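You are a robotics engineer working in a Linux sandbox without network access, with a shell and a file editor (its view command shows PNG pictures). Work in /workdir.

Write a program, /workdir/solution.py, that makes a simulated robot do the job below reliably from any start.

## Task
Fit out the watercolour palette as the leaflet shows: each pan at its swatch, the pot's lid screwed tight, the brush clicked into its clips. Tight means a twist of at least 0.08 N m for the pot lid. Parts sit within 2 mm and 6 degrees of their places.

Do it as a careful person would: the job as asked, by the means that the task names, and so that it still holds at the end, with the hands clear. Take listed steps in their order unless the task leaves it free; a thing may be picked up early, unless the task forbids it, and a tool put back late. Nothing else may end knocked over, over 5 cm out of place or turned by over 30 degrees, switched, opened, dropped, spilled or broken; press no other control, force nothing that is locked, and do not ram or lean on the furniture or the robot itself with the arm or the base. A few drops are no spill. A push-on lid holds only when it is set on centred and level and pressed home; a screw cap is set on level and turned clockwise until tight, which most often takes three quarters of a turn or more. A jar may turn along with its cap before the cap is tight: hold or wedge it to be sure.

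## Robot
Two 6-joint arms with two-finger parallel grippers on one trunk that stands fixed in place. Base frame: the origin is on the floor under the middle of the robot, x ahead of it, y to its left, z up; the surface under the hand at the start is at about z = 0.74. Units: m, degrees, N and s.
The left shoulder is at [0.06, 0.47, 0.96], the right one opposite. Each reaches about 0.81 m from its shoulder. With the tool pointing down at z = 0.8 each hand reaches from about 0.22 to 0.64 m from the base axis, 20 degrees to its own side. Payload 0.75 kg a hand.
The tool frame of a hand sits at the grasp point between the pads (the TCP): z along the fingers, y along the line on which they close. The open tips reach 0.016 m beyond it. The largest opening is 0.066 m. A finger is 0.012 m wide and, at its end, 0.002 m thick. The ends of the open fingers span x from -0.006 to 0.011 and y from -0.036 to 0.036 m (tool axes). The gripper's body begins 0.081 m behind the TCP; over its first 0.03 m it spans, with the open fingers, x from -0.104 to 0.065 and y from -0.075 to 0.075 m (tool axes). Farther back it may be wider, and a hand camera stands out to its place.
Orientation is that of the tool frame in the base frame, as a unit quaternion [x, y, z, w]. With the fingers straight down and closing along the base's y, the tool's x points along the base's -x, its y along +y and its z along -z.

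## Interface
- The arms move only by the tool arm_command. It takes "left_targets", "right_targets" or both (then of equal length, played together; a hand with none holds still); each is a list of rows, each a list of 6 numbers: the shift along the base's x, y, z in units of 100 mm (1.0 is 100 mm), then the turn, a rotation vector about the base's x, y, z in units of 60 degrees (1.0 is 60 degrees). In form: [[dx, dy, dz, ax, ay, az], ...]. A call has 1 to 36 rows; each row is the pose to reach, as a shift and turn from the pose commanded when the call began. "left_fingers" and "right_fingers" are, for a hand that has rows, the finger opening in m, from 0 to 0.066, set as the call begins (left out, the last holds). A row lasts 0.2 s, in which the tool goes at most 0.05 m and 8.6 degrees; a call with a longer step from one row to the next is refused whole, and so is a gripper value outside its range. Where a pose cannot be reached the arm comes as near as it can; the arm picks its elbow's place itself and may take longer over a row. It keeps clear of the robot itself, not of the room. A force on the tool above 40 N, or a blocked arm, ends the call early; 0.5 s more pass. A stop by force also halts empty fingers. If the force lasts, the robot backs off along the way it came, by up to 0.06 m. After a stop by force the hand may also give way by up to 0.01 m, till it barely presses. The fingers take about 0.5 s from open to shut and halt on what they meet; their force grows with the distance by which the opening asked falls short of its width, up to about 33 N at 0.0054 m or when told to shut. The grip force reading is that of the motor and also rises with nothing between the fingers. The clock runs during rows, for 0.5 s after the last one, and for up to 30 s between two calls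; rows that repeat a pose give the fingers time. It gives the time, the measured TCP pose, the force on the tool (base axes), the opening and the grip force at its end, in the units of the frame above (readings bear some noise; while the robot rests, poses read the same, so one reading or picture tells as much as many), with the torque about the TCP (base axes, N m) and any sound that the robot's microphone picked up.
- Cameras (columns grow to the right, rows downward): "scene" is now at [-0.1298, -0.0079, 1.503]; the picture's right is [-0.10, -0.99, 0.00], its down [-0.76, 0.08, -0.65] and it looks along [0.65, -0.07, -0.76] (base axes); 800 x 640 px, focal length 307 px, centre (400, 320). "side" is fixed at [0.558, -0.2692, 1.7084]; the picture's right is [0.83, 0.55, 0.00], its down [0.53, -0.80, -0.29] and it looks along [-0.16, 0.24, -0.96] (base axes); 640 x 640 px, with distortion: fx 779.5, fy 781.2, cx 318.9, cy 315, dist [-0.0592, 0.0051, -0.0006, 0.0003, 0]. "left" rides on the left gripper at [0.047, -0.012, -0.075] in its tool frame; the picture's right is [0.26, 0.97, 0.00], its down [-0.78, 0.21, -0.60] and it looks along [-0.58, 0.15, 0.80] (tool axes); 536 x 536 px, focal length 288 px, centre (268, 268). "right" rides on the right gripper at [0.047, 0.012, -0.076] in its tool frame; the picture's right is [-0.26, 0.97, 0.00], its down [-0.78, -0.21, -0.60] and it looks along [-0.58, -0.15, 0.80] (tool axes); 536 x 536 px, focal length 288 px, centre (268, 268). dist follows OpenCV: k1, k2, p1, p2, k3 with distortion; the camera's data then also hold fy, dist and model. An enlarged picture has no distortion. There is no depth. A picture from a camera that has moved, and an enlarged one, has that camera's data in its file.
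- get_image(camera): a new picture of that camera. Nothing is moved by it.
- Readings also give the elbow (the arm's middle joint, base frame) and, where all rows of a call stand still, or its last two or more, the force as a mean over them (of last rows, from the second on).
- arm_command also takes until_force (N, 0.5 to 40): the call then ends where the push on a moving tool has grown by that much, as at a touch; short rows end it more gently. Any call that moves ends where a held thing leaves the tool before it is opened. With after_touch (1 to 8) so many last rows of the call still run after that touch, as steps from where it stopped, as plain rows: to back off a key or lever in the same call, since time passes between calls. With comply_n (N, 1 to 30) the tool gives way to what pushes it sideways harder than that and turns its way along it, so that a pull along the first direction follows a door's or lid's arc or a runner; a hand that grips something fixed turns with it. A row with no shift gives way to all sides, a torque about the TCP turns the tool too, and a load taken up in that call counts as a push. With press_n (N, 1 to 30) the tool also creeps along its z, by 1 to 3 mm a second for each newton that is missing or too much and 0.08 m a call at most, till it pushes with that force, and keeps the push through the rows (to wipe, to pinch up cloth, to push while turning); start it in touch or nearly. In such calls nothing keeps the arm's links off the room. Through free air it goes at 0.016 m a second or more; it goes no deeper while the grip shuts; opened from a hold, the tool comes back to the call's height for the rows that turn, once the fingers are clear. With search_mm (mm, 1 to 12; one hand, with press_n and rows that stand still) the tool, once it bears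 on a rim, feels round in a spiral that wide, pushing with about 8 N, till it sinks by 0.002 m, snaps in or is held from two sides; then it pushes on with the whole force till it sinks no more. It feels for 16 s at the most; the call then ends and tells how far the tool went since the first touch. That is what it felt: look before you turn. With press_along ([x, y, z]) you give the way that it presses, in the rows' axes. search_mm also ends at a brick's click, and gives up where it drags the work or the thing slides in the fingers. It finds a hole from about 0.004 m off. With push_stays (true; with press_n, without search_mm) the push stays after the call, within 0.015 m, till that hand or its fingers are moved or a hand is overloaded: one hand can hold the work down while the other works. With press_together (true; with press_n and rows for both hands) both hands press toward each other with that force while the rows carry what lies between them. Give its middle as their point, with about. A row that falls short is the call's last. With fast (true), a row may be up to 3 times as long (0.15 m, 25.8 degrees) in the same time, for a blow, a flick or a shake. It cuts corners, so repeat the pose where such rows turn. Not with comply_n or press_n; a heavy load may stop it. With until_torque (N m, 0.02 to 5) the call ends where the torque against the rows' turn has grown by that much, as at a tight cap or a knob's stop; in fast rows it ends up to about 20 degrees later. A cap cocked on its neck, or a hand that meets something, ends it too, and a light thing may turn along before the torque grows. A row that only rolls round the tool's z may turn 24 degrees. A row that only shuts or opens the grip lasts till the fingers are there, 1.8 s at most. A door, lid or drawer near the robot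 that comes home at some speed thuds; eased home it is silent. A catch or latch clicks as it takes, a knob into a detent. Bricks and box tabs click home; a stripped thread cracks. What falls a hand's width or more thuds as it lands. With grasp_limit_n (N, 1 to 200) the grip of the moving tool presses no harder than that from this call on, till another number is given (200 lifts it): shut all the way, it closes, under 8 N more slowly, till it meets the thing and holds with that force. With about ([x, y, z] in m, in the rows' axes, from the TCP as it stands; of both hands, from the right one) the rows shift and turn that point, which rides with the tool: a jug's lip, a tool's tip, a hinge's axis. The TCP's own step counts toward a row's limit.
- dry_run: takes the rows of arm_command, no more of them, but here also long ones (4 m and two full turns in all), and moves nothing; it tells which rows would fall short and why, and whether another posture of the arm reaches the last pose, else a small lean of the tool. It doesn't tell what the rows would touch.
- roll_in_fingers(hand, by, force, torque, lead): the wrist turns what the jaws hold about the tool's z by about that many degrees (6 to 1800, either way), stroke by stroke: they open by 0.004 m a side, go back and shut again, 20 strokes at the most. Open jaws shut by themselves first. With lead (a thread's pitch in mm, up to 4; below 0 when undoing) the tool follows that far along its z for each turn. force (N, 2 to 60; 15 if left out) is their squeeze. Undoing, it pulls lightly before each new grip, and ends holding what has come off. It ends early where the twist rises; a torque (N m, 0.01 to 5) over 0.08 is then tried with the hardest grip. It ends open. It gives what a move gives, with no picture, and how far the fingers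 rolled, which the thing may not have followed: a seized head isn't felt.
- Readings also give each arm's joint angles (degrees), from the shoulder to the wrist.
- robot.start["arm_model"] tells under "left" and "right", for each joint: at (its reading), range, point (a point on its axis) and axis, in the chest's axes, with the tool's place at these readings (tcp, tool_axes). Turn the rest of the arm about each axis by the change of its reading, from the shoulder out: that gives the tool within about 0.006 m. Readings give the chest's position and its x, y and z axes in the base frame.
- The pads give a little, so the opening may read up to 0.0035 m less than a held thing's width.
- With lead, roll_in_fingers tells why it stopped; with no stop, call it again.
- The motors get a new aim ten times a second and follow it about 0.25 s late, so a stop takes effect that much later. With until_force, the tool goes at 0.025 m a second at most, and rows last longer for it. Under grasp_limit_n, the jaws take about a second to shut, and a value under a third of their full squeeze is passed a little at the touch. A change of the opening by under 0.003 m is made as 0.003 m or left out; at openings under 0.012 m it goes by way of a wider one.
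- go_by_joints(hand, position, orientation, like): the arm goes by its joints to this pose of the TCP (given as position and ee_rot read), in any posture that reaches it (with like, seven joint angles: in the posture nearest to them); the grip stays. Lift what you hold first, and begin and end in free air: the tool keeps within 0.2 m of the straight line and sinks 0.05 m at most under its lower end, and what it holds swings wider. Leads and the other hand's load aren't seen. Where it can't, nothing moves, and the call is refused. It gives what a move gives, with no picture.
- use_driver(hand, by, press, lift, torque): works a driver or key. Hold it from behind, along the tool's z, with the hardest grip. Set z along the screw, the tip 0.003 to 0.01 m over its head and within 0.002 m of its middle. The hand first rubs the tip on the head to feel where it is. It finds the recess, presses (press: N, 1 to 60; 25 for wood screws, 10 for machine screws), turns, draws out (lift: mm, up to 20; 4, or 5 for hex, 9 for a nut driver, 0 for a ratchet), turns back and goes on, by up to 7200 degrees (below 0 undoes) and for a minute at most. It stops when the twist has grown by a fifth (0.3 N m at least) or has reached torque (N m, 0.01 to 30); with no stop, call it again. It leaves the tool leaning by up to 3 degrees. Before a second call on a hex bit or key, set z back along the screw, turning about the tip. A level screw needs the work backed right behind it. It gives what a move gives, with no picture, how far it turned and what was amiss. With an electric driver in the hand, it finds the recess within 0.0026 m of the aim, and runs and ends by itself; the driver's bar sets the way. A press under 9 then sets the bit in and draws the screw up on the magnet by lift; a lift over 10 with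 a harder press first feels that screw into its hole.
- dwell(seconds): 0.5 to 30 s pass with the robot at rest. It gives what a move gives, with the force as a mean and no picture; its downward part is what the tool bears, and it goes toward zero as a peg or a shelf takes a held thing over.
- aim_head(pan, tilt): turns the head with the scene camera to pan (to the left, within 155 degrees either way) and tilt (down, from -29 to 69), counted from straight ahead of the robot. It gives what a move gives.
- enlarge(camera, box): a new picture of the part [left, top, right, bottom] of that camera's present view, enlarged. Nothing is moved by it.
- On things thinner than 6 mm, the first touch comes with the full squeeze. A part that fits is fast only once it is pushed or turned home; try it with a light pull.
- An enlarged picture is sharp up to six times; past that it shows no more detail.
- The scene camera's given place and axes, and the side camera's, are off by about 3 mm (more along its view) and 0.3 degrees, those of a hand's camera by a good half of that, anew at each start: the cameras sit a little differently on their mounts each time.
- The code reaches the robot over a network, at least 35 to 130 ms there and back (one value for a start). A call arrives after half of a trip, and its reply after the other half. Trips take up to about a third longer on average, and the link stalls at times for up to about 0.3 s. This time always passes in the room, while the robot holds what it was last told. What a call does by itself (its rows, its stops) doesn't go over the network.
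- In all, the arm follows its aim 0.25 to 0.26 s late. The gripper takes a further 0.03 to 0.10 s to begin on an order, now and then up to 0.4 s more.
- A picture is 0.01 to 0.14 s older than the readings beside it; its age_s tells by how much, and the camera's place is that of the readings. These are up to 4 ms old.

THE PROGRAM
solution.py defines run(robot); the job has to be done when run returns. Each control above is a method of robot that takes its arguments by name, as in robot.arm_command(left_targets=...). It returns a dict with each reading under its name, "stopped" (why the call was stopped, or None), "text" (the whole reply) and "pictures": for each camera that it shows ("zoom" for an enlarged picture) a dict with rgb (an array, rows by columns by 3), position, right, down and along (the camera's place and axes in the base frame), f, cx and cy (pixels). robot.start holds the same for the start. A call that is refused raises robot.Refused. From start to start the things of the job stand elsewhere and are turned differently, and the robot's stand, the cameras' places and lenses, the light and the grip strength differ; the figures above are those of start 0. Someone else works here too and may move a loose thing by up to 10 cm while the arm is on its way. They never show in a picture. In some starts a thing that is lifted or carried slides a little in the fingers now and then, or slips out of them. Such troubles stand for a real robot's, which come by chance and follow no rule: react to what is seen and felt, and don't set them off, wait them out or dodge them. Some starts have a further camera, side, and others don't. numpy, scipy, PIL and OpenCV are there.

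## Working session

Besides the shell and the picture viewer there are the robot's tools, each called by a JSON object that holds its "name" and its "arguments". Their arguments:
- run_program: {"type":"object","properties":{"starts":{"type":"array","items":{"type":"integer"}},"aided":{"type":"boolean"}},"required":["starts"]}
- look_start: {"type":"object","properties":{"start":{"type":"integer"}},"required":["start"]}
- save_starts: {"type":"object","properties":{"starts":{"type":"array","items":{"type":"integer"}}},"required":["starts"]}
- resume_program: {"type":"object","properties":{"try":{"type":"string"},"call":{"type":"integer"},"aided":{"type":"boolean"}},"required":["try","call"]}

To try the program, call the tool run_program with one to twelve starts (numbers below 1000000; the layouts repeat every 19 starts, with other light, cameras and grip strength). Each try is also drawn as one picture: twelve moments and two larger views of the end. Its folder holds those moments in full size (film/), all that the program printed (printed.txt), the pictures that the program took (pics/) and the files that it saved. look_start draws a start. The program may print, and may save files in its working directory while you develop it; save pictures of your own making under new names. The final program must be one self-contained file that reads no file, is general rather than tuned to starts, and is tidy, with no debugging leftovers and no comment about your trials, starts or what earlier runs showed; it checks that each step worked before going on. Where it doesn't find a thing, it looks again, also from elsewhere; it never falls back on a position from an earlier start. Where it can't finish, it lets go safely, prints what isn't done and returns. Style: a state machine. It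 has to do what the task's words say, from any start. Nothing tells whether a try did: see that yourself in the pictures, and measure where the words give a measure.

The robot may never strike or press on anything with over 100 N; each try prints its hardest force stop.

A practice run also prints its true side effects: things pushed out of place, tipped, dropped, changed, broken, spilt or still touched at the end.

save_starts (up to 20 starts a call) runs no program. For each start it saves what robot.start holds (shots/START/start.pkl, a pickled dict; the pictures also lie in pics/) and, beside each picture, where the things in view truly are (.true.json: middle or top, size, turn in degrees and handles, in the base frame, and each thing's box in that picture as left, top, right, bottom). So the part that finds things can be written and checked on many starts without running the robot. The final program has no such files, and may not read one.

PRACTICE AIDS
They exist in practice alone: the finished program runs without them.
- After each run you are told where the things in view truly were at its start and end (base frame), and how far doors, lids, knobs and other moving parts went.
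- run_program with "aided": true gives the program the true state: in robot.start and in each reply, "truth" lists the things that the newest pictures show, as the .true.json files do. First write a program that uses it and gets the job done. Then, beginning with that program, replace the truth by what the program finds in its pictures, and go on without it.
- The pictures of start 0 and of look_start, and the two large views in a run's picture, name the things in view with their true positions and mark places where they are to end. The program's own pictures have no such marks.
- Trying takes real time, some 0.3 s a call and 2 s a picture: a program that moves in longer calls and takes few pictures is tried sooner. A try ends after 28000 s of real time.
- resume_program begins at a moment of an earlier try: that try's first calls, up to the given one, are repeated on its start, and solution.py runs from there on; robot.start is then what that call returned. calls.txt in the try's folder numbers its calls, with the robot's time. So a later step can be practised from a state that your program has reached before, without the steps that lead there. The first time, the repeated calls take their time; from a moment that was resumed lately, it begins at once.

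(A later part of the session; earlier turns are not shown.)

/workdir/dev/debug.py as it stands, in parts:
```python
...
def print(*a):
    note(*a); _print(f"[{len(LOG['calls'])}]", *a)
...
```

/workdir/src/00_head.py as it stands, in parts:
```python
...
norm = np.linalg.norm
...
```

{"name": "run_program", "arguments": {"starts": [134,135,136,137,138,139,140,141,142,143,144,145], "aided": false}}

```text
start 134: the program ran to its end; ended at 601 s after 371 calls; force stops 0; side effects: none; picture: runs/044_start134/film.png
truly, at the start (base frame, m): watercolour palette middle [0.433, -0.043, 0.748], turned -95.0 degrees; paint pan middle [0.412, 0.193, 0.747], turned -73.0 degrees; paint pan middle [0.218, 0.003, 0.747], turned -108.0 degrees; paint pan middle [0.563, 0.162, 0.747], turned -163.0 degrees; paint pan middle [0.32, 0.21, 0.747], turned -88.0 degrees; paint pan middle [0.484, 0.201, 0.747], turned -176.0 degrees; paint pan middle [0.502, 0.138, 0.747], turned 81.0 degrees; paint pan middle [0.222, 0.286, 0.747], turned -81.0 degrees; paint pan middle [0.414, 0.126, 0.747], turned 151.0 degrees; mixing dish middle [0.521, -0.304, 0.748], turned 51.0 degrees; water pot middle [0.375, -0.219, 0.759], turned -59.0 degrees; pot lid middle [0.405, -0.308, 0.746], turned 126.0 degrees; travel brush middle [0.299, -0.293, 0.752], turned -80.0 degrees; brush rest middle [0.298, -0.289, 0.746], turned -80.0 degrees; mould rib middle [0.282, 0.355, 0.747], turned -90.0 degrees; mould rib middle [0.282, 0.4, 0.747], turned -90.0 degrees
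truly, at the end (base frame, m): watercolour palette middle [0.43, -0.039, 0.748], turned -95.0 degrees; paint pan middle [0.436, 0.058, 0.755], turned -95.0 degrees; paint pan middle [0.434, 0.03, 0.755], turned -95.0 degrees; paint pan middle [0.431, 0.003, 0.755], turned 85.0 degrees; paint pan middle [0.429, -0.025, 0.755], turned 85.0 degrees; paint pan middle [0.427, -0.053, 0.755], turned 85.0 degrees; paint pan middle [0.425, -0.081, 0.755], turned 85.0 degrees; paint pan middle [0.422, -0.108, 0.755], turned -94.0 degrees; paint pan middle [0.42, -0.136, 0.755], turned 85.0 degrees; mixing dish middle [0.38, 0.016, 0.756], turned -94.0 degrees; water pot middle [0.366, -0.108, 0.767], turned 106.0 degrees; pot lid middle [0.366, -0.108, 0.784], turned 59.0 degrees; travel brush middle [0.334, -0.035, 0.757], turned -95.0 degrees; mould rib middle [0.282, 0.445, 0.747], turned -90.0 degrees; mould rib middle [0.282, 0.4, 0.747], turned -90.0 degrees; mould rib middle [0.282, 0.49, 0.747], turned -90.0 degrees
The palette is fitted out.

start 135: the program ran to its end; ended at 679 s after 452 calls; force stops 0; side effects: none; picture: runs/044_start135/film.png
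truly, at the start (base frame, m): watercolour palette middle [0.481, -0.067, 0.748], turned -91.0 degrees; paint pan middle [0.415, 0.199, 0.747], turned 132.0 degrees; paint pan middle [0.241, 0.087, 0.747], turned 2.0 degrees; paint pan middle [0.578, 0.167, 0.747], turned -164.0 degrees; paint pan middle [0.296, 0.136, 0.747], turned -78.0 degrees; paint pan middle [0.35, 0.28, 0.747], turned 170.0 degrees; paint pan middle [0.482, 0.237, 0.747], turned -26.0 degrees; paint pan middle [0.301, 0.23, 0.747], turned 86.0 degrees; paint pan middle [0.473, 0.144, 0.747], turned 116.0 degrees; mixing dish middle [0.549, -0.346, 0.748], turned 15.0 degrees; water pot middle [0.437, -0.245, 0.759], turned -172.0 degrees; pot lid middle [0.343, -0.316, 0.746], turned 96.0 degrees; travel brush middle [0.268, -0.143, 0.752], turned -77.0 degrees; brush rest middle [0.268, -0.139, 0.746], turned -77.0 degrees; palette leaflet middle [0.734, -0.106, 0.873], turned -94.0 degrees; mould rib middle [0.282, 0.355, 0.747], turned -90.0 degrees
truly, at the end (base frame, m): watercolour palette middle [0.476, -0.066, 0.748], turned -91.0 degrees; paint pan middle [0.477, 0.032, 0.755], turned -91.0 degrees; paint pan middle [0.476, 0.004, 0.755], turned 89.0 degrees; paint pan middle [0.475, -0.024, 0.755], turned 89.0 degrees; paint pan middle [0.475, -0.051, 0.755], turned -91.0 degrees; paint pan middle [0.474, -0.08, 0.755], turned -91.0 degrees; paint pan middle [0.473, -0.107, 0.755], turned -91.0 degrees; paint pan middle [0.473, -0.136, 0.755], turned -91.0 degrees; paint pan middle [0.472, -0.164, 0.755], turned -91.0 degrees; mixing dish middle [0.423, -0.014, 0.756], turned 89.0 degrees; water pot middle [0.416, -0.138, 0.767], turned 5.0 degrees; pot lid middle [0.416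, -0.138, 0.784], turned 26.0 degrees; travel brush middle [0.38, -0.068, 0.757], turned -91.0 degrees; mould rib middle [0.282, 0.445, 0.747], turned -90.0 degrees; mould rib middle [0.282, 0.4, 0.747], turned -90.0 degrees; mould rib middle [0.282, 0.49, 0.747], turned -90.0 degrees
pick: the pan 5 is not where it was
The palette is fitted out.

start 136: the program ran to its end; ended at 628 s after 394 calls; force stops 0; side effects: none; picture: runs/044_start136/film.png
truly, at the start (base frame, m): watercolour palette middle [0.447, -0.09, 0.748], turned -90.0 degrees; paint pan middle [0.456, 0.126, 0.747], turned 3.0 degrees; paint pan middle [0.384, 0.109, 0.747], turned 33.0 degrees; paint pan middle [0.539, 0.137, 0.747], turned -89.0 degrees; paint pan middle [0.259, 0.038, 0.747], turned 96.0 degrees; paint pan middle [0.301, 0.199, 0.747], turned 98.0 degrees; paint pan middle [0.531, 0.063, 0.747], turned 93.0 degrees; paint pan middle [0.233, 0.148, 0.747], turned -156.0 degrees; paint pan middle [0.469, 0.069, 0.747], turned -13.0 degrees; mixing dish middle [0.51, -0.376, 0.748], turned -36.0 degrees; water pot middle [0.413, -0.305, 0.759], turned -158.0 degrees; pot lid middle [0.331, -0.279, 0.746], turned -45.0 degrees; travel brush middle [0.244, -0.284, 0.752], turned -92.0 degrees; brush rest middle [0.245, -0.28, 0.746], turned -92.0 degrees; mould rib middle [0.282, 0.305, 0.747], turned -90.0 degrees
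truly, at the end (base frame, m): watercolour palette middle [0.444, -0.087, 0.748], turned -89.0 degrees; paint pan middle [0.441, 0.011, 0.755], turned -89.0 degrees; paint pan middle [0.441, -0.017, 0.755], turned 91.0 degrees; paint pan middle [0.441, -0.045, 0.755], turned -89.0 degrees; paint pan middle [0.442, -0.073, 0.755], turned 91.0 degrees; paint pan middle [0.442, -0.101, 0.755], turned -89.0 degrees; paint pan middle [0.443, -0.129, 0.755], turned -89.0 degrees; paint pan middle [0.443, -0.157, 0.755], turned 91.0 degrees; paint pan middle [0.443, -0.185, 0.755], turned 91.0 degrees; mixing dish middle [0.389, -0.038, 0.756], turned 91.0 degrees; water pot middle [0.387, -0.162, 0.767], turned 21.0 degrees; pot lid middle [0.387, -0.162, 0.784], turned -109.0 degrees; travel brush middle [0.348, -0.092, 0.757], turned -89.0 degrees; mould rib middle [0.282, 0.44, 0.747], turned -90.0 degrees; mould rib middle [0.282, 0.395, 0.747], turned -90.0 degrees; mould rib middle [0.282, 0.35, 0.747], turned -90.0 degrees
pick: the pan 8 is not where it was
The palette is fitted out.

start 137: the program ran to its end; ended at 604 s after 384 calls; force stops 0; side effects: none; picture: runs/044_start137/film.png
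truly, at the start (base frame, m): watercolour palette middle [0.477, -0.146, 0.748], turned -86.0 degrees; paint pan middle [0.433, 0.087, 0.747], turned -175.0 degrees; paint pan middle [0.347, 0.056, 0.747], turned -45.0 degrees; paint pan middle [0.493, 0.089, 0.747], turned 85.0 degrees; paint pan middle [0.282, -0.027, 0.747], turned -176.0 degrees; paint pan middle [0.306, 0.129, 0.747], turned 126.0 degrees; paint pan middle [0.561, 0.037, 0.747], turned 25.0 degrees; paint pan middle [0.224, 0.128, 0.747], turned -3.0 degrees; paint pan middle [0.418, 0.016, 0.747], turned -85.0 degrees; mixing dish middle [0.485, -0.342, 0.748], turned -134.0 degrees; water pot middle [0.357, -0.329, 0.759], turned -43.0 degrees; pot lid middle [0.285, -0.304, 0.746], turned 100.0 degrees; travel brush middle [0.223, -0.364, 0.752], turned -101.0 degrees; brush rest middle [0.224, -0.36, 0.746], turned -101.0 degrees; mould rib middle [0.282, 0.255, 0.747], turned -90.0 degrees; mould rib middle [0.282, 0.3, 0.747], turned -90.0 degrees
truly, at the end (base frame, m): watercolour palette middle [0.472, -0.149, 0.748], turned -86.0 degrees; paint pan middle [0.463, -0.051, 0.755], turned 94.0 degrees; paint pan middle [0.465, -0.079, 0.755], turned -86.0 degrees; paint pan middle [0.467, -0.107, 0.755], turned -86.0 degrees; paint pan middle [0.469, -0.135, 0.755], turned 94.0 degrees; paint pan middle [0.472, -0.163, 0.755], turned 94.0 degrees; paint pan middle [0.474, -0.191, 0.755], turned -86.0 degrees; paint pan middle [0.476, -0.218, 0.755], turned 94.0 degrees; paint pan middle [0.478, -0.246, 0.755], turned -86.0 degrees; mixing dish middle [0.415, -0.103, 0.756], turned 94.0 degrees; water pot middle [0.42, -0.227, 0.767], turned 134.0 degrees; pot lid middle [0.42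, -0.227, 0.784], turned 19.0 degrees; travel brush middle [0.377, -0.16, 0.757], turned -86.0 degrees; mould rib middle [0.282, 0.39, 0.747], turned -90.0 degrees; brush rest middle [0.224, -0.36, 0.746], turned -101.0 degrees; mould rib middle [0.282, 0.345, 0.747], turned -90.0 degrees
The palette is fitted out.

start 138: the program ran to its end; ended at 950 s after 539 calls; force stops 0; side effects: none; picture: runs/044_start138/film.png
truly, at the start (base frame, m): watercolour palette middle [0.44, -0.095, 0.748], turned -100.0 degrees; paint pan middle [0.431, 0.214, 0.747], turned -78.0 degrees; paint pan middle [0.485, 0.126, 0.747], turned 88.0 degrees; paint pan middle [0.595, 0.203, 0.747], turned 88.0 degrees; paint pan middle [0.264, 0.019, 0.747], turned -144.0 degrees; paint pan middle [0.278, 0.08, 0.747], turned -116.0 degrees; paint pan middle [0.585, 0.101, 0.747], turned -146.0 degrees; paint pan middle [0.332, 0.146, 0.747], turned -113.0 degrees; paint pan middle [0.468, 0.076, 0.747], turned -81.0 degrees; mixing dish middle [0.563, -0.328, 0.748], turned -119.0 degrees; water pot middle [0.384, -0.296, 0.759], turned -77.0 degrees; pot lid middle [0.281, -0.359, 0.746], turned 13.0 degrees; travel brush middle [0.252, -0.177, 0.752], turned -115.0 degrees; brush rest middle [0.254, -0.174, 0.746], turned -115.0 degrees; mould rib middle [0.282, 0.355, 0.747], turned -90.0 degrees; mould rib middle [0.282, 0.4, 0.747], turned -90.0 degrees
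truly, at the end (base frame, m): watercolour palette middle [0.435, -0.096, 0.748], turned -100.0 degrees; paint pan middle [0.451, 0.001, 0.755], turned -100.0 degrees; paint pan middle [0.446, -0.027, 0.755], turned 80.0 degrees; paint pan middle [0.441, -0.054, 0.755], turned 80.0 degrees; paint pan middle [0.436, -0.081, 0.755], turned -100.0 degrees; paint pan middle [0.431, -0.109, 0.755], turned -100.0 degrees; paint pan middle [0.427, -0.137, 0.755], turned 80.0 degrees; paint pan middle [0.422, -0.164, 0.755], turned -100.0 degrees; paint pan middle [0.417, -0.192, 0.755], turned 80.0 degrees; mixing dish middle [0.391, -0.037, 0.756], turned 80.0 degrees; water pot middle [0.365, -0.159, 0.767], turned 87.0 degrees; pot lid middle [0.365, -0.159, 0.784], turned -62.0 degrees; travel brush middle [0.34, -0.083, 0.757], turned -100.0 degrees; mould rib middle [0.282, 0.4, 0.747], turned -90.0 degrees; mould rib middle [0.282, 0.445, 0.747], turned -90.0 degrees; mould rib middle [0.282, 0.355, 0.747], turned -90.0 degrees
insert: the right hand was stopped: stopped in row 19 (right hand): the held thing left the tool; the commanded pose is now the measured one
pick: the pan 4 is not where it was
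check: the pan 7 does not sit in its place
put_on: the pot is not where it was
The palette is fitted out.

start 139: the program ran to its end; ended at 587 s after 386 calls; force stops 0; side effects: none; picture: runs/044_start139/film.png
truly, at the start (base frame, m): watercolour palette middle [0.424, -0.055, 0.748], turned -91.0 degrees; paint pan middle [0.57, 0.1, 0.747], turned 91.0 degrees; paint pan middle [0.252, 0.009, 0.747], turned 26.0 degrees; paint pan middle [0.564, 0.199, 0.747], turned 105.0 degrees; paint pan middle [0.228, 0.118, 0.747], turned 97.0 degrees; paint pan middle [0.446, 0.206, 0.747], turned 159.0 degrees; paint pan middle [0.499, 0.129, 0.747], turned -14.0 degrees; paint pan middle [0.22, 0.188, 0.747], turned -107.0 degrees; paint pan middle [0.354, 0.115, 0.747], turned -130.0 degrees; mixing dish middle [0.507, -0.243, 0.748], turned -178.0 degrees; water pot middle [0.24, -0.117, 0.759], turned 161.0 degrees; pot lid middle [0.365, -0.289, 0.746], turned 94.0 degrees; travel brush middle [0.242, -0.277, 0.752], turned -105.0 degrees; brush rest middle [0.243, -0.273, 0.746], turned -105.0 degrees; mould rib middle [0.282, 0.355, 0.747], turned -90.0 degrees; palette leaflet middle [0.74, -0.043, 0.873], turned -90.0 degrees
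truly, at the end (base frame, m): watercolour palette middle [0.415, -0.058, 0.748], turned -91.0 degrees; paint pan middle [0.415, 0.04, 0.755], turned 89.0 degrees; paint pan middle [0.415, 0.012, 0.755], turned 89.0 degrees; paint pan middle [0.414, -0.016, 0.755], turned 89.0 degrees; paint pan middle [0.414, -0.044, 0.755], turned 89.0 degrees; paint pan middle [0.414, -0.072, 0.755], turned -91.0 degrees; paint pan middle [0.413, -0.1, 0.755], turned -91.0 degrees; paint pan middle [0.412, -0.128, 0.755], turned -91.0 degrees; paint pan middle [0.412, -0.156, 0.755], turned -91.0 degrees; mixing dish middle [0.363, -0.007, 0.756], turned 89.0 degrees; water pot middle [0.356, -0.131, 0.767], turned 0.0 degrees; pot lid middle [0.356, -0.131, 0.784], turned 37.0 degrees; travel brush middle [0.319, -0.06, 0.757], turned -91.0 degrees; mould rib middle [0.282, 0.445, 0.747], turned -90.0 degrees; mould rib middle [0.282, 0.4, 0.747], turned -90.0 degrees; mould rib middle [0.282, 0.49, 0.747], turned -90.0 degrees
The palette is fitted out.

start 140: the program ran to its end; ended at 595 s after 402 calls; force stops 0; side effects: none; picture: runs/044_start140/film.png
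truly, at the start (base frame, m): watercolour palette middle [0.44, -0.011, 0.748], turned -95.0 degrees; paint pan middle [0.474, 0.226, 0.747], turned -168.0 degrees; paint pan middle [0.282, 0.162, 0.747], turned -78.0 degrees; paint pan middle [0.403, 0.319, 0.747], turned 100.0 degrees; paint pan middle [0.24, 0.001, 0.747], turned 142.0 degrees; paint pan middle [0.348, 0.194, 0.747], turned -114.0 degrees; paint pan middle [0.498, 0.164, 0.747], turned 178.0 degrees; paint pan middle [0.321, 0.282, 0.747], turned -176.0 degrees; paint pan middle [0.417, 0.165, 0.747], turned 63.0 degrees; mixing dish middle [0.515, -0.26, 0.748], turned 42.0 degrees; water pot middle [0.223, -0.101, 0.759], turned 33.0 degrees; pot lid middle [0.388, -0.22, 0.746], turned 150.0 degrees; travel brush middle [0.262, -0.24, 0.752], turned -79.0 degrees; brush rest middle [0.262, -0.236, 0.746], turned -79.0 degrees; mould rib middle [0.282, 0.405, 0.747], turned -90.0 degrees; palette leaflet middle [0.711, 0.048, 0.873], turned -86.0 degrees
truly, at the end (base frame, m): watercolour palette middle [0.437, -0.012, 0.748], turned -95.0 degrees; paint pan middle [0.444, 0.086, 0.755], turned 86.0 degrees; paint pan middle [0.441, 0.057, 0.755], turned -95.0 degrees; paint pan middle [0.439, 0.029, 0.755], turned 85.0 degrees; paint pan middle [0.437, 0.002, 0.755], turned 85.0 degrees; paint pan middle [0.434, -0.027, 0.755], turned -95.0 degrees; paint pan middle [0.432, -0.054, 0.755], turned 85.0 degrees; paint pan middle [0.43, -0.082, 0.755], turned -94.0 degrees; paint pan middle [0.427, -0.11, 0.755], turned -94.0 degrees; mixing dish middle [0.387, 0.043, 0.756], turned 85.0 degrees; water pot middle [0.373, -0.081, 0.767], turned -45.0 degrees; pot lid middle [0.373, -0.081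, 0.784], turned 14.0 degrees; travel brush middle [0.341, -0.008, 0.757], turned -94.0 degrees; mould rib middle [0.282, 0.405, 0.747], turned -90.0 degrees; mould rib middle [0.282, 0.45, 0.747], turned -90.0 degrees; mould rib middle [0.282, 0.495, 0.747], turned -90.0 degrees
The palette is fitted out.

start 141: the program ran to its end; ended at 778 s after 523 calls; force stops 0; side effects: none; picture: runs/044_start141/film.png
truly, at the start (base frame, m): watercolour palette middle [0.452, -0.154, 0.748], turned 93.0 degrees; paint pan middle [0.484, 0.162, 0.747], turned 127.0 degrees; paint pan middle [0.259, -0.064, 0.747], turned -71.0 degrees; paint pan middle [0.499, 0.027, 0.747], turned 16.0 degrees; paint pan middle [0.269, 0.015, 0.747], turned -85.0 degrees; paint pan middle [0.289, 0.136, 0.747], turned -128.0 degrees; paint pan middle [0.553, 0.027, 0.747], turned -180.0 degrees; paint pan middle [0.218, 0.066, 0.747], turned -94.0 degrees; paint pan middle [0.445, 0.086, 0.747], turned 82.0 degrees; mixing dish middle [0.458, -0.4, 0.748], turned 52.0 degrees; water pot middle [0.341, -0.348, 0.759], turned -122.0 degrees; pot lid middle [0.314, -0.438, 0.746], turned 21.0 degrees; travel brush middle [0.246, -0.298, 0.752], turned -119.0 degrees; brush rest middle [0.249, -0.295, 0.746], turned -119.0 degrees; mould rib middle [0.282, 0.255, 0.747], turned -90.0 degrees; mould rib middle [0.282, 0.3, 0.747], turned -90.0 degrees
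truly, at the end (base frame, m): watercolour palette middle [0.451, -0.154, 0.748], turned 93.0 degrees; paint pan middle [0.458, -0.251, 0.755], turned 93.0 degrees; paint pan middle [0.457, -0.223, 0.755], turned -87.0 degrees; paint pan middle [0.455, -0.195, 0.755], turned 93.0 degrees; paint pan middle [0.454, -0.167, 0.755], turned -87.0 degrees; paint pan middle [0.452, -0.14, 0.755], turned -87.0 degrees; paint pan middle [0.451, -0.112, 0.755], turned 93.0 degrees; paint pan middle [0.449, -0.084, 0.755], turned 93.0 degrees; paint pan middle [0.447, -0.056, 0.755], turned 93.0 degrees; mixing dish middle [0.507, -0.201, 0.756], turned 93.0 degrees; water pot middle [0.504, -0.075, 0.767], turned -17.0 degrees; pot lid middle [0.504, -0.075, 0.784], turned -44.0 degrees; travel brush middle [0.546, -0.144, 0.757], turned 93.0 degrees; mould rib middle [0.282, 0.39, 0.747], turned -90.0 degrees; mould rib middle [0.282, 0.345, 0.747], turned -90.0 degrees; mould rib middle [0.282, 0.3, 0.747], turned -90.0 degrees
The palette is fitted out.

start 142: the program ran to its end; ended at 528 s after 359 calls; force stops 0; side effects: none; picture: runs/044_start142/film.png
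truly, at the start (base frame, m): watercolour palette middle [0.42, -0.05, 0.748], turned -90.0 degrees; paint pan middle [0.42, 0.2, 0.747], turned -71.0 degrees; paint pan middle [0.391, 0.123, 0.747], turned 136.0 degrees; paint pan middle [0.552, 0.174, 0.747], turned -41.0 degrees; paint pan middle [0.231, 0.088, 0.747], turned 161.0 degrees; paint pan middle [0.246, 0.188, 0.747], turned -120.0 degrees; paint pan middle [0.518, 0.117, 0.747], turned 117.0 degrees; paint pan middle [0.255, 0.284, 0.747], turned 173.0 degrees; paint pan middle [0.487, 0.216, 0.747], turned 129.0 degrees; mixing dish middle [0.517, -0.285, 0.748], turned -122.0 degrees; water pot middle [0.407, -0.231, 0.759], turned -73.0 degrees; pot lid middle [0.399, -0.325, 0.746], turned 170.0 degrees; travel brush middle [0.232, -0.211, 0.752], turned -81.0 degrees; brush rest middle [0.232, -0.207, 0.746], turned -81.0 degrees; mould rib middle [0.282, 0.355, 0.747], turned -90.0 degrees; mould rib middle [0.282, 0.4, 0.747], turned -90.0 degrees
truly, at the end (base frame, m): watercolour palette middle [0.416, -0.051, 0.748], turned -90.0 degrees; paint pan middle [0.414, 0.047, 0.755], turned -90.0 degrees; paint pan middle [0.414, 0.019, 0.755], turned -90.0 degrees; paint pan middle [0.414, -0.009, 0.755], turned -90.0 degrees; paint pan middle [0.414, -0.037, 0.755], turned -90.0 degrees; paint pan middle [0.414, -0.065, 0.755], turned -90.0 degrees; paint pan middle [0.414, -0.093, 0.755], turned 90.0 degrees; paint pan middle [0.414, -0.12, 0.755], turned -90.0 degrees; paint pan middle [0.414, -0.149, 0.755], turned -90.0 degrees; mixing dish middle [0.362, 0.0, 0.756], turned 90.0 degrees; water pot middle [0.357, -0.124, 0.767], turned 100.0 degrees; pot lid middle [0.357, -0.124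, 0.784], turned 100.0 degrees; travel brush middle [0.32, -0.054, 0.757], turned -90.0 degrees; mould rib middle [0.282, 0.445, 0.747], turned -90.0 degrees; mould rib middle [0.282, 0.4, 0.747], turned -90.0 degrees; mould rib middle [0.282, 0.49, 0.747], turned -90.0 degrees
check: the pan 8 does not sit in its place
The palette is fitted out.

start 143: the program ran to its end; ended at 674 s after 426 calls; force stops 0; side effects: none; picture: runs/044_start143/film.png
truly, at the start (base frame, m): watercolour palette middle [0.451, -0.096, 0.748], turned -81.0 degrees; paint pan middle [0.424, 0.171, 0.747], turned -83.0 degrees; paint pan middle [0.316, 0.084, 0.747], turned -54.0 degrees; paint pan middle [0.512, 0.204, 0.747], turned -160.0 degrees; paint pan middle [0.229, -0.067, 0.747], turned -85.0 degrees; paint pan middle [0.367, 0.182, 0.747], turned 133.0 degrees; paint pan middle [0.512, 0.086, 0.747], turned 44.0 degrees; paint pan middle [0.306, 0.14, 0.747], turned -87.0 degrees; paint pan middle [0.408, 0.111, 0.747], turned 157.0 degrees; mixing dish middle [0.462, -0.356, 0.748], turned -83.0 degrees; water pot middle [0.356, -0.308, 0.759], turned -89.0 degrees; pot lid middle [0.367, -0.376, 0.746], turned 53.0 degrees; travel brush middle [0.279, -0.324, 0.752], turned -103.0 degrees; brush rest middle [0.28, -0.321, 0.746], turned -103.0 degrees; mould rib middle [0.282, 0.305, 0.747], turned -90.0 degrees; mould rib middle [0.282, 0.35, 0.747], turned -90.0 degrees
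truly, at the end (base frame, m): watercolour palette middle [0.447, -0.097, 0.748], turned -81.0 degrees; paint pan middle [0.43, -0.001, 0.755], turned -81.0 degrees; paint pan middle [0.434, -0.028, 0.755], turned 99.0 degrees; paint pan middle [0.439, -0.056, 0.755], turned 99.0 degrees; paint pan middle [0.443, -0.083, 0.755], turned 99.0 degrees; paint pan middle [0.448, -0.111, 0.755], turned 99.0 degrees; paint pan middle [0.452, -0.139, 0.755], turned -81.0 degrees; paint pan middle [0.457, -0.167, 0.755], turned -81.0 degrees; paint pan middle [0.461, -0.194, 0.755], turned -80.0 degrees; mixing dish middle [0.386, -0.056, 0.756], turned 100.0 degrees; water pot middle [0.402, -0.179, 0.767], turned 95.0 degrees; pot lid middle [0.402, -0.179, 0.784], turned -26.0 degrees; travel brush middle [0.353, -0.116, 0.757], turned -81.0 degrees; mould rib middle [0.282, 0.44, 0.747], turned -90.0 degrees; mould rib middle [0.282, 0.395, 0.747], turned -90.0 degrees; mould rib middle [0.282, 0.35, 0.747], turned -90.0 degrees
pick: the pot is not where it was
The palette is fitted out.

start 144: the program ran to its end; ended at 681 s after 452 calls; force stops 0; side effects: none; picture: runs/044_start144/film.png
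truly, at the start (base frame, m): watercolour palette middle [0.467, -0.179, 0.748], turned 3.0 degrees; paint pan middle [0.384, -0.014, 0.747], turned 17.0 degrees; paint pan middle [0.27, -0.061, 0.747], turned 11.0 degrees; paint pan middle [0.585, 0.089, 0.747], turned -4.0 degrees; paint pan middle [0.268, 0.052, 0.747], turned 89.0 degrees; paint pan middle [0.219, 0.162, 0.747], turned -76.0 degrees; paint pan middle [0.534, -0.004, 0.747], turned -125.0 degrees; paint pan middle [0.414, 0.116, 0.747], turned -24.0 degrees; paint pan middle [0.468, 0.033, 0.747], turned 19.0 degrees; mixing dish middle [0.445, -0.398, 0.748], turned 24.0 degrees; water pot middle [0.283, -0.219, 0.759], turned 173.0 degrees; pot lid middle [0.294, -0.372, 0.746], turned 171.0 degrees; travel brush middle [0.233, -0.328, 0.752], turned -93.0 degrees; brush rest middle [0.234, -0.324, 0.746], turned -93.0 degrees; mould rib middle [0.282, 0.255, 0.747], turned -90.0 degrees; mould rib middle [0.282, 0.3, 0.747], turned -90.0 degrees
truly, at the end (base frame, m): watercolour palette middle [0.463, -0.183, 0.748], turned 2.0 degrees; paint pan middle [0.366, -0.188, 0.755], turned -178.0 degrees; paint pan middle [0.394, -0.187, 0.755], turned 2.0 degrees; paint pan middle [0.421, -0.186, 0.755], turned -178.0 degrees; paint pan middle [0.449, -0.185, 0.755], turned 1.0 degrees; paint pan middle [0.477, -0.184, 0.755], turned 3.0 degrees; paint pan middle [0.505, -0.183, 0.755], turned -178.0 degrees; paint pan middle [0.533, -0.182, 0.755], turned -178.0 degrees; paint pan middle [0.561, -0.181, 0.755], turned 2.0 degrees; mixing dish middle [0.415, -0.239, 0.756], turned 2.0 degrees; water pot middle [0.541, -0.237, 0.767], turned 0.0 degrees; pot lid middle [0.541, -0.237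, 0.784], turned 8.0 degrees; travel brush middle [0.471, -0.278, 0.757], turned 2.0 degrees; mould rib middle [0.282, 0.39, 0.747], turned -90.0 degrees; mould rib middle [0.282, 0.345, 0.747], turned -90.0 degrees; brush rest middle [0.232, -0.324, 0.746], turned -93.0 degrees
check: the pan 5 does not sit in its place
The palette is fitted out.

start 145: the program ran to its end; ended at 638 s after 419 calls; force stops 0; side effects: none; picture: runs/044_start145/film.png
truly, at the start (base frame, m): watercolour palette middle [0.379, -0.041, 0.748], turned -91.0 degrees; paint pan middle [0.447, 0.21, 0.747], turned 74.0 degrees; paint pan middle [0.365, 0.152, 0.747], turned -55.0 degrees; paint pan middle [0.56, 0.176, 0.747], turned 130.0 degrees; paint pan middle [0.215, 0.074, 0.747], turned 145.0 degrees; paint pan middle [0.376, 0.213, 0.747], turned 157.0 degrees; paint pan middle [0.568, 0.088, 0.747], turned 122.0 degrees; paint pan middle [0.237, 0.214, 0.747], turned -67.0 degrees; paint pan middle [0.481, 0.149, 0.747], turned -61.0 degrees; mixing dish middle [0.457, -0.215, 0.748], turned 13.0 degrees; water pot middle [0.357, -0.278, 0.759], turned -82.0 degrees; pot lid middle [0.322, -0.347, 0.746], turned -3.0 degrees; travel brush middle [0.231, -0.272, 0.752], turned -90.0 degrees; brush rest middle [0.232, -0.268, 0.746], turned -90.0 degrees; mould rib middle [0.282, 0.355, 0.747], turned -90.0 degrees; mould rib middle [0.282, 0.4, 0.747], turned -90.0 degrees
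truly, at the end (base frame, m): watercolour palette middle [0.377, -0.038, 0.748], turned -91.0 degrees; paint pan middle [0.376, 0.06, 0.755], turned -90.0 degrees; paint pan middle [0.376, 0.032, 0.755], turned -91.0 degrees; paint pan middle [0.376, 0.004, 0.755], turned 89.0 degrees; paint pan middle [0.375, -0.024, 0.755], turned -92.0 degrees; paint pan middle [0.375, -0.052, 0.755], turned -91.0 degrees; paint pan middle [0.375, -0.08, 0.755], turned 89.0 degrees; paint pan middle [0.374, -0.108, 0.755], turned 89.0 degrees; paint pan middle [0.374, -0.136, 0.755], turned -91.0 degrees; mixing dish middle [0.323, 0.013, 0.756], turned -91.0 degrees; water pot middle [0.317, -0.111, 0.767], turned 96.0 degrees; pot lid middle [0.317, -0.111, 0.784], turned -64.0 degrees; travel brush middle [0.281, -0.04, 0.757], turned -92.0 degrees; mould rib middle [0.282, 0.445, 0.747], turned -90.0 degrees; mould rib middle [0.282, 0.4, 0.747], turned -90.0 degrees; mould rib middle [0.282, 0.49, 0.747], turned -90.0 degrees
check: the pan 1 does not sit in its place
pick: the pan 2 is not where it was
check: the pan 8 does not sit in its place
pick: the pot is not where it was
The palette is fitted out.
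```

```bash
cd /workdir && ls runs/044_start138 && ls runs/044_start138/film | head -20 && head -c 1500 runs/044_start138/calls.txt; echo; cat runs/044_start138/printed.txt; ls dev | head -80
```

```text
calls.txt
film
film.png
pics
printed.txt
solution.py
00_0s.png
01_54s.png
02_95s.png
03_137s.png
04_207s.png
05_285s.png
06_338s.png
07_479s.png
08_636s.png
09_771s.png
10_860s.png
11_950s.png
1 3.9 s arm_command
2 7.5 s arm_command
3 8.6 s aim_head
4 8.7 s get_image
5 8.8 s enlarge
6 8.9 s enlarge
7 28.9 s arm_command
8 28.9 s get_image
9 35.7 s arm_command
10 35.8 s get_image
11 43.5 s arm_command
12 47.5 s arm_command
13 47.6 s get_image
14 54.4 s arm_command
15 54.5 s get_image
16 61.2 s arm_command
17 62.1 s arm_command
18 67.0 s arm_command
19 67.0 s get_image
20 68.0 s arm_command
21 68.1 s get_image
22 69.2 s arm_command
23 70.4 s arm_command
24 73.6 s arm_command
25 73.6 s get_image
26 75.1 s arm_command
27 76.1 s arm_command
28 76.1 s get_image
29 77.2 s arm_command
30 80.0 s arm_command
31 81.8 s arm_command
32 83.0 s arm_command
33 83.0 s get_image
34 84.4 s arm_command
35 87.2 s arm_command
36 87.2 s get_image
37 88.3 s arm_command
38 88.3 s get_image
39 89.4 s arm_command
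40 90.3 s arm_command
41 91.5 s arm_command
42 94.5 s arm_command
43 94.6 s get_image
44 95.8 s arm_command
45 96.8 s arm_command
46 97.8 s arm_command
47 97.8 s get_image
48 100.7 s arm_command
49 103.2 s arm_command
50 104.4 s arm_command
51 104.5 s get_image
52 105.8 s arm_command
53 109.4 s arm_command
54 109.5 s get_image
55 110.5 s arm_command
56 110.6 s get_image
57 111.6 s arm_command
58 112.8 s arm_command
59 116.6 s arm_command
60 116.6 s get_image
61 118.1 s arm_command
62 119.0 s arm_command
63 120.0 s arm_command
64 121.0 s arm_command
65 121.1 s get_image
66 122.2 s arm_command
67 123.1 s arm_command
68 124.1 s arm_command
69 125.1 s arm_command
70 127.9 s arm_command
7
insert: the right hand was stopped: stopped in row 19 (right hand): the held thing left the tool; the commanded pose is now the measured one
pick: the pan 4 is not where it was
check: the pan 7 does not sit in its place
put_on: the pot is not where it was
The palette is fitted out.
base.py
bundle.py
cal.py
col0.pkl
col1.pkl
core.py
debug.py
e1.py
e10.py
e11.py
e12.py
e13.py
e14.py
e15.py
e16.py
e17.py
e18.py
e19.py
e2.py
e20.py
e21.py
e22.py
e23.py
e24.py
e25.py
e26.py
e27.py
e28.py
e3.py
e80.py
e81.py
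e82.py
e83.py
e84.py
e85.py
e86.py
e87.py
ed.py
f1.py
f2.py
f3.py
g1.py
g2.pkl
g2.py
g3.py
g4.py
j1.py
j2.py
j3.py
kin0.py
m1.py
mont.py
n.sh
only.py
p1.py
plot.py
res.py
show.py
sw0.pkl
sw1.pkl
t1.py
t10.py
t11.py
t12.py
t13.py
t14.py
t15.py
t16.py
t17.py
t18.py
t19.py
t2.py
t20.py
t21.py
t22.py
t23.py
t24.py
t25.py
t26.py
t27.py
```

View /workdir/runs/044_start138/film.png

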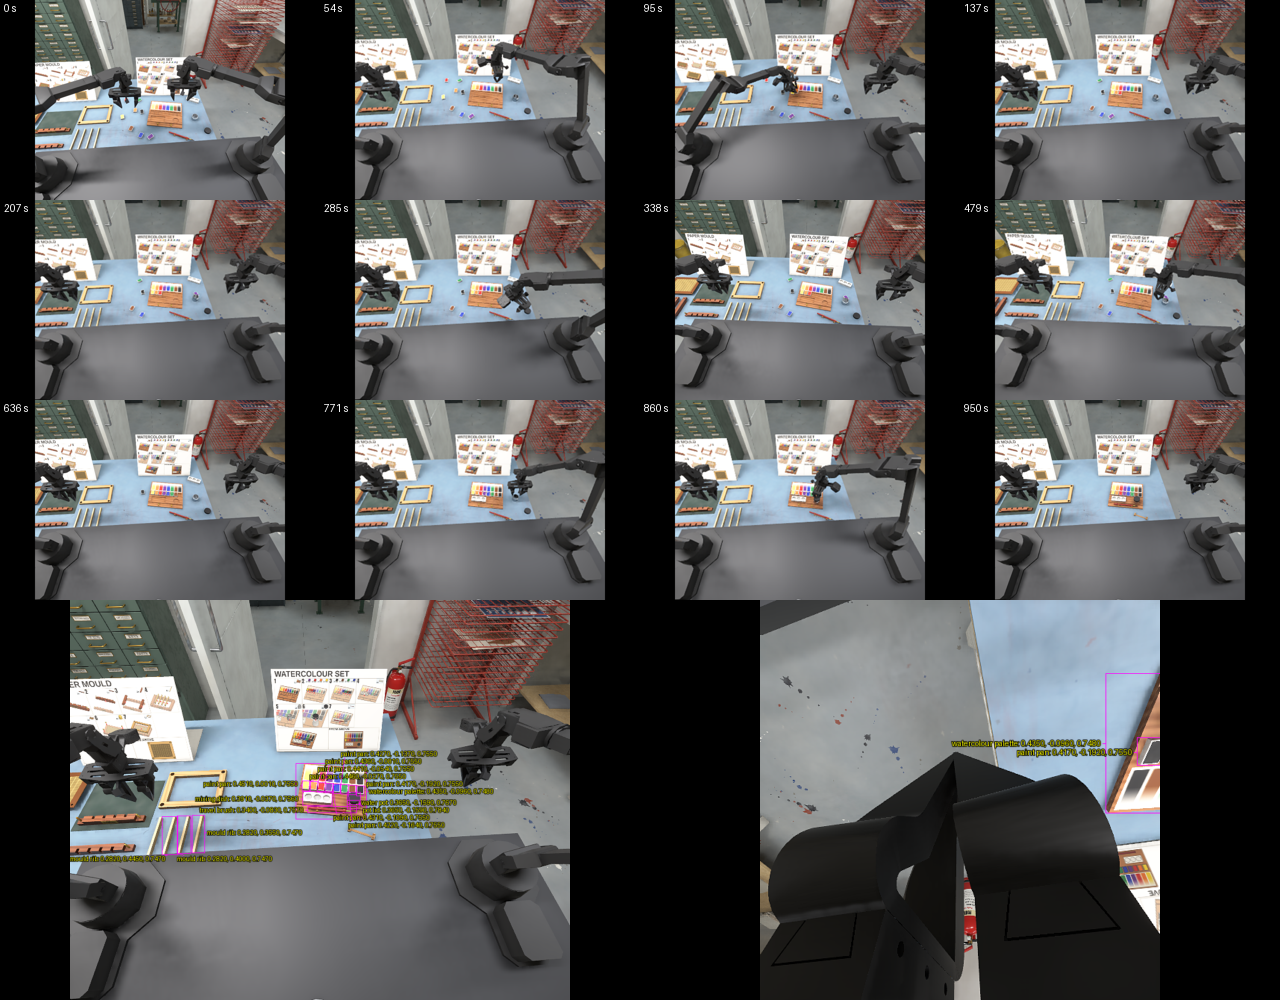

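```bash
cd /workdir && cat > dev/final_check.py <<'E'
import numpy as np
D={
134:((.43,-.039,-95),[(.436,.058,-95),(.434,.03,-95),(.431,.003,85),(.429,-.025,85),(.427,-.053,85),(.425,-.081,85),(.422,-.108,-94),(.42,-.136,85),(.38,.016,-94),(.366,-.108,None),(.366,-.108,None),(.334,-.035,-95)]),
135:((.476,-.066,-91),[(.477,.032,-91),(.476,.004,89),(.475,-.024,89),(.475,-.051,-91),(.474,-.08,-91),(.473,-.107,-91),(.473,-.136,-91),(.472,-.164,-91),(.423,-.014,89),(.416,-.138,None),(.416,-.138,None),(.38,-.068,-91)]),
136:((.444,-.087,-89),[(.441,.011,-89),(.441,-.017,91),(.441,-.045,-89),(.442,-.073,91),(.442,-.101,-89),(.443,-.129,-89),(.443,-.157,91),(.443,-.185,91),(.389,-.038,91),(.387,-.162,None),(.387,-.162,None),(.348,-.092,-89)]),
137:((.472,-.149,-86),[(.463,-.051,94),(.465,-.079,-86),(.467,-.107,-86),(.469,-.135,94),(.472,-.163,94),(.474,-.191,-86),(.476,-.218,94),(.478,-.246,-86),(.415,-.103,94),(.42,-.227,None),(.42,-.227,None),(.377,-.16,-86)]),
138:((.435,-.096,-100),[(.451,.001,-100),(.446,-.027,80),(.441,-.054,80),(.436,-.081,-100),(.431,-.109,-100),(.427,-.137,80),(.422,-.164,-100),(.417,-.192,80),(.391,-.037,80),(.365,-.159,None),(.365,-.159,None),(.34,-.083,-100)]),
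139:((.415,-.058,-91),[(.415,.04,89),(.415,.012,89),(.414,-.016,89),(.414,-.044,89),(.414,-.072,-91),(.413,-.1,-91),(.412,-.128,-91),(.412,-.156,-91),(.363,-.007,89),(.356,-.131,None),(.356,-.131,None),(.319,-.06,-91)]),
140:((.437,-.012,-95),[(.444,.086,86),(.441,.057,-95),(.439,.029,85),(.437,.002,85),(.434,-.027,-95),(.432,-.054,85),(.43,-.082,-94),(.427,-.11,-94),(.387,.043,85),(.373,-.081,None),(.373,-.081,None),(.341,-.008,-94)]),
141:((.451,-.154,93),[(.458,-.251,93),(.457,-.223,-87),(.455,-.195,93),(.454,-.167,-87),(.452,-.14,-87),(.451,-.112,93),(.449,-.084,93),(.447,-.056,93),(.507,-.201,93),(.504,-.075,None),(.504,-.075,None),(.546,-.144,93)]),
142:((.416,-.051,-90),[(.414,.047,-90),(.414,.019,-90),(.414,-.009,-90),(.414,-.037,-90),(.414,-.065,-90),(.414,-.093,90),(.414,-.12,-90),(.414,-.149,-90),(.362,0,90),(.357,-.124,None),(.357,-.124,None),(.32,-.054,-90)]),
143:((.447,-.097,-81),[(.43,-.001,-81),(.434,-.028,99),(.439,-.056,99),(.443,-.083,99),(.448,-.111,99),(.452,-.139,-81),(.457,-.167,-81),(.461,-.194,-80),(.386,-.056,100),(.402,-.179,None),(.402,-.179,None),(.353,-.116,-81)]),
144:((.463,-.183,2),[(.366,-.188,-178),(.394,-.187,2),(.421,-.186,-178),(.449,-.185,1),(.477,-.184,3),(.505,-.183,-178),(.533,-.182,-178),(.561,-.181,2),(.415,-.239,2),(.541,-.237,None),(.541,-.237,None),(.471,-.278,2)]),
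145:((.377,-.038,-91),[(.376,.06,-90),(.376,.032,-91),(.376,.004,89),(.375,-.024,-92),(.375,-.052,-91),(.375,-.08,89),(.374,-.108,89),(.374,-.136,-91),(.323,.013,-91),(.317,-.111,None),(.317,-.111,None),(.281,-.04,-92)]),
}
seats=np.array([((k-3.5)*28,-2) for k in range(8)]+[(-50,-54),(75,-58),(75,-58),(4,-96)])
for s,((x,y,a),ps) in D.items():
    P=(np.array([p[:2] for p in ps])-[x,y])*1000
    # the printed turn is rounded to a degree: take the value within that rounding that fits the pans best
    def off(a):
        c,n=np.cos(np.radians(a)),np.sin(np.radians(a))
        return P@np.array([[c,-n],[n,c]])-seats
    b=min(np.linspace(a-.5,a+.5,21),key=lambda t:(off(t)[:8]**2).sum())
    e=np.linalg.norm(off(b),axis=1)
    ang=max(abs((p[2]-a+90)%180-90) for p in ps if p[2] is not None)
    print(s,'pans %.1f dish %.1f pot %.1f brush %.1f  turn %d'%(e[:8].max(),e[8],e[9],e[11],ang),'brush way',(ps[11][2]-a+180)%360-180, 'brush off',off(b)[11].round(1))
E
python3 dev/final_check.py; cat dev/t57.py; cd dev; python3 t57.py 043 2>&1 | tail -30
```

```text
134 pans 1.0 dish 0.8 pot 1.0 brush 0.1  turn 1 brush way 0 brush off [-0.1 -0. ]
135 pans 1.2 dish 0.7 pot 1.6 brush 0.4  turn 0 brush way 0 brush off [0.3 0.1]
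136 pans 0.5 dish 0.5 pot 0.8 brush 0.3  turn 0 brush way 0 brush off [-0.3 -0.1]
137 pans 1.1 dish 0.9 pot 1.3 brush 0.6  turn 0 brush way 0 brush off [-0.5  0.4]
138 pans 1.2 dish 0.7 pot 0.9 brush 0.4  turn 0 brush way 0 brush off [-0.4  0.2]
139 pans 1.2 dish 1.2 pot 1.1 brush 0.4  turn 0 brush way 0 brush off [-0.4  0. ]
140 pans 1.2 dish 0.8 pot 0.9 brush 0.0  turn 1 brush way 1 brush off [0. 0.]
141 pans 0.9 dish 0.7 pot 1.1 brush 0.9  turn 0 brush way 0 brush off [0.7 0.6]
142 pans 1.0 dish 1.0 pot 2.2 brush 1.0  turn 0 brush way 0 brush off [-1.  0.]
143 pans 1.0 dish 0.4 pot 1.3 brush 0.3  turn 1 brush way 0 brush off [-0.3  0.2]
144 pans 1.0 dish 0.2 pot 1.6 brush 1.0  turn 1 brush way 0 brush off [0.6 0.8]
145 pans 0.5 dish 0.7 pot 1.8 brush 0.9  turn 1 brush way -1 brush off [-0.9  0. ]
import glob,re,sys,numpy as np
for f in sorted(glob.glob(f'/workdir/runs/{sys.argv[1]}*/notes.txt')):
    t=[l for l in open(f).read().split('\n') if ' turn ' in l]
    tq=[float(l.split(']')[-1].split()[0]) for l in t];z=[float(l.split('[')[2].split(']')[0].split()[-1]) for l in t]
    print(f.split('/')[-2],' '.join(f"{x*100:.0f}" for x in tq),'| z',f"{z[0]:.1f} {z[-1]:.1f}" if z else '')
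043_start118 -2 9 8 6 1 8 -6 -5 5 4 0 -3 -3 12 20 15 | z 2.5 -3.3
043_start123 6 5 3 3 4 0 1 -4 0 2 6 4 -3 11 13 22 12 24 | z 2.7 -1.3
043_start124 -4 8 5 9 5 7 3 1 -1 4 -5 6 5 16 23 21 | z 3.1 -2.2
043_start125 -1 6 9 6 9 8 4 0 4 4 7 4 8 18 20 18 | z 2.2 -2.0
043_start126 6 8 5 6 8 10 -2 -3 5 -7 3 1 -3 21 12 18 | z 3.3 -1.3
043_start127 0 5 7 2 6 3 7 -1 5 8 7 3 6 21 14 23 | z 3.2 -3.6
043_start128 5 5 5 7 9 4 10 8 8 6 10 9 8 28 24 25 | z 2.7 -2.0
043_start129 -3 3 7 4 5 7 4 6 3 8 5 4 6 17 17 12 | z 3.3 -2.3
043_start130 5 3 3 7 9 9 0 3 8 6 0 1 6 17 19 26 | z 3.3 -1.4
043_start131 8 6 8 8 6 9 10 0 11 11 5 9 13 23 16 18 26 18 19 | z 2.7 -4.3
043_start132 -1 11 3 2 5 5 5 0 0 6 4 -1 -4 20 15 21 | z 2.9 -2.4
043_start133 3 8 8 12 4 7 4 3 5 11 -1 5 2 11 11 13 29 14 26 | z 3.4 -4.0
```

```bash
cd /workdir && for s in 134 141; do ls runs/044_start$s/pics | tail -6; done; ls runs/044_start138/pics | wc -l; cmp solution.py runs/044_start138/solution.py && echo same file
```

```text
411_scene.json
411_scene.png
412_zoom.json
412_zoom.png
413_zoom.json
413_zoom.png
568_scene.json
568_scene.png
569_zoom.json
569_zoom.png
570_zoom.json
570_zoom.png
264
same file
```

```bash
cd /workdir && cat >> dev/final_check.py <<'E'
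print()
for s,((x,y,a),ps) in D.items():
    P=np.array([p[:2] for p in ps])*1000
    # palette pose from the palette itself, the pans and the brush together
    idx=list(range(8))+[11]
    A=np.vstack([seats[idx],[0,0]]);B=np.vstack([P[idx],[x*1000,y*1000]])
    a0,b0=A.mean(0),B.mean(0);H=(A-a0).T@(B-b0);t=np.arctan2(H[0,1]-H[1,0],H[0,0]+H[1,1])
    R=np.array([[np.cos(t),-np.sin(t)],[np.sin(t),np.cos(t)]])
    loc=(P-b0)@R+a0-seats
    print(s,'turn %.2f'%np.degrees(t),'pot',loc[9].round(1),'%.1f'%np.linalg.norm(loc[9]),'dish',loc[8].round(1),'base dir',(R@loc[9]).round(1))
E
python3 dev/final_check.py | tail -13; grep -n "" runs/044_start142/calls.txt | sed -n 270,360p | awk '{printf "%s %s %s; ", $1,$2,$4}'; ls runs/044_start142/pics | tail -50 | grep png | tr '\n' ' '
```

```text
134 turn -94.74 pot [-1.1 -0.1] 1.1 dish [-0.8 -0.4] base dir [0.  1.1]
135 turn -91.33 pot [-1.5 -0.6] 1.6 dish [-0.6 -0.5] base dir [-0.6  1.5]
136 turn -89.29 pot [-0.7  0.1] 0.7 dish [ 0.4 -0.4] base dir [0.1 0.7]
137 turn -85.52 pot [-1.  -0.4] 1.0 dish [0.  0.3] base dir [-0.5  0.9]
138 turn -99.94 pot [-0.5 -0.7] 0.9 dish [-0.1 -0.2] base dir [-0.6  0.6]
139 turn -91.00 pot [-1.  -0.2] 1.0 dish [-0.1  0.6] base dir [-0.2  1. ]
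140 turn -94.87 pot [-1.2 -0.3] 1.3 dish [-1.  -0.9] base dir [-0.2  1.3]
141 turn 93.25 pot [0.5 0.5] 0.7 dish [-0.5  0.6] base dir [-0.5  0.5]
142 turn -90.11 pot [-1.7 -0.9] 1.9 dish [-0.7 -0.1] base dir [-0.9  1.7]
143 turn -80.85 pot [-1.3  0.2] 1.3 dish [-0.3 -0.1] base dir [-0.1  1.3]
144 turn 2.11 pot [0.8 0.7] 1.0 dish [-0.2 -0.7] base dir [0.7 0.7]
145 turn -90.77 pot [-1.2 -1.1] 1.6 dish [-0.2 -0.8] base dir [-1.1  1.2]
270:270 393.6 arm_command; 271:271 395.0 arm_command; 272:272 399.6 arm_command; 273:273 399.6 get_image; 274:274 401.1 arm_command; 275:275 401.2 get_image; 276:276 404.1 arm_command; 277:277 405.1 arm_command; 278:278 406.2 arm_command; 279:279 406.3 get_image; 280:280 407.1 arm_command; 281:281 411.5 arm_command; 282:282 411.6 get_image; 283:283 412.6 arm_command; 284:284 412.7 get_image; 285:285 413.8 arm_command; 286:286 415.2 arm_command; 287:287 421.1 arm_command; 288:288 424.2 arm_command; 289:289 424.3 get_image; 290:290 426.2 arm_command; 291:291 427.2 arm_command; 292:292 428.1 arm_command; 293:293 429.5 arm_command; 294:294 431.1 arm_command; 295:295 432.1 arm_command; 296:296 433.1 arm_command; 297:297 434.0 arm_command; 298:298 435.0 arm_command; 299:299 436.0 arm_command; 300:300 436.0 get_image; 301:301 438.3 arm_command; 302:302 440.5 arm_command; 303:303 442.6 arm_command; 304:304 444.8 arm_command; 305:305 447.0 arm_command; 306:306 449.2 arm_command; 307:307 451.4 arm_command; 308:308 453.5 arm_command; 309:309 454.5 arm_command; 310:310 455.5 arm_command; 311:311 456.6 arm_command; 312:312 457.9 arm_command; 313:313 463.8 arm_command; 314:314 469.3 arm_command; 315:315 470.7 arm_command; 316:316 470.8 get_image; 317:317 471.7 arm_command; 318:318 471.8 get_image; 319:319 472.8 arm_command; 320:320 474.3 arm_command; 321:321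 476.5 arm_command; 322:322 478.6 arm_command; 323:323 480.8 arm_command; 324:324 483.0 arm_command; 325:325 485.2 arm_command; 326:326 487.4 arm_command; 327:327 489.5 arm_command; 328:328 491.7 arm_command; 329:329 492.7 arm_command; 330:330 493.7 arm_command; 331:331 494.8 arm_command; 332:332 500.2 arm_command; 333:333 501.2 arm_command; 334:334 501.3 get_image; 335:335 502.4 arm_command; 336:336 505.6 arm_command; 337:337 505.6 get_image; 338:338 507.0 arm_command; 339:339 507.1 get_image; 340:340 508.1 arm_command; 341:341 509.1 arm_command; 342:342 512.1 arm_command; 343:343 512.1 get_image; 344:344 513.4 arm_command; 345:345 513.5 get_image; 346:346 514.5 arm_command; 347:347 515.5 arm_command; 348:348 516.5 arm_command; 349:349 517.4 arm_command; 350:350 518.4 arm_command; 351:351 519.4 arm_command; 352:352 520.4 arm_command; 353:353 521.3 arm_command; 354:354 522.5 arm_command; 355:355 526.9 arm_command; 356:356 527.9 aim_head; 357:357 528.0 get_image; 358:358 528.1 enlarge; 359:359 528.2 enlarge; 272_zoom.png 275_right.png 277_right.png 281_right.png 289_right.png 296_right.png 299_right.png 302_right.png 306_right.png 308_right.png 312_right.png 315_right.png 317_right.png 323_right.png 335_right.png 352_right.png 354_right.png 371_right.png 374_right.png 376_right.png 380_right.png 382_right.png 395_scene.png 396_zoom.png 397_zoom.png 
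```

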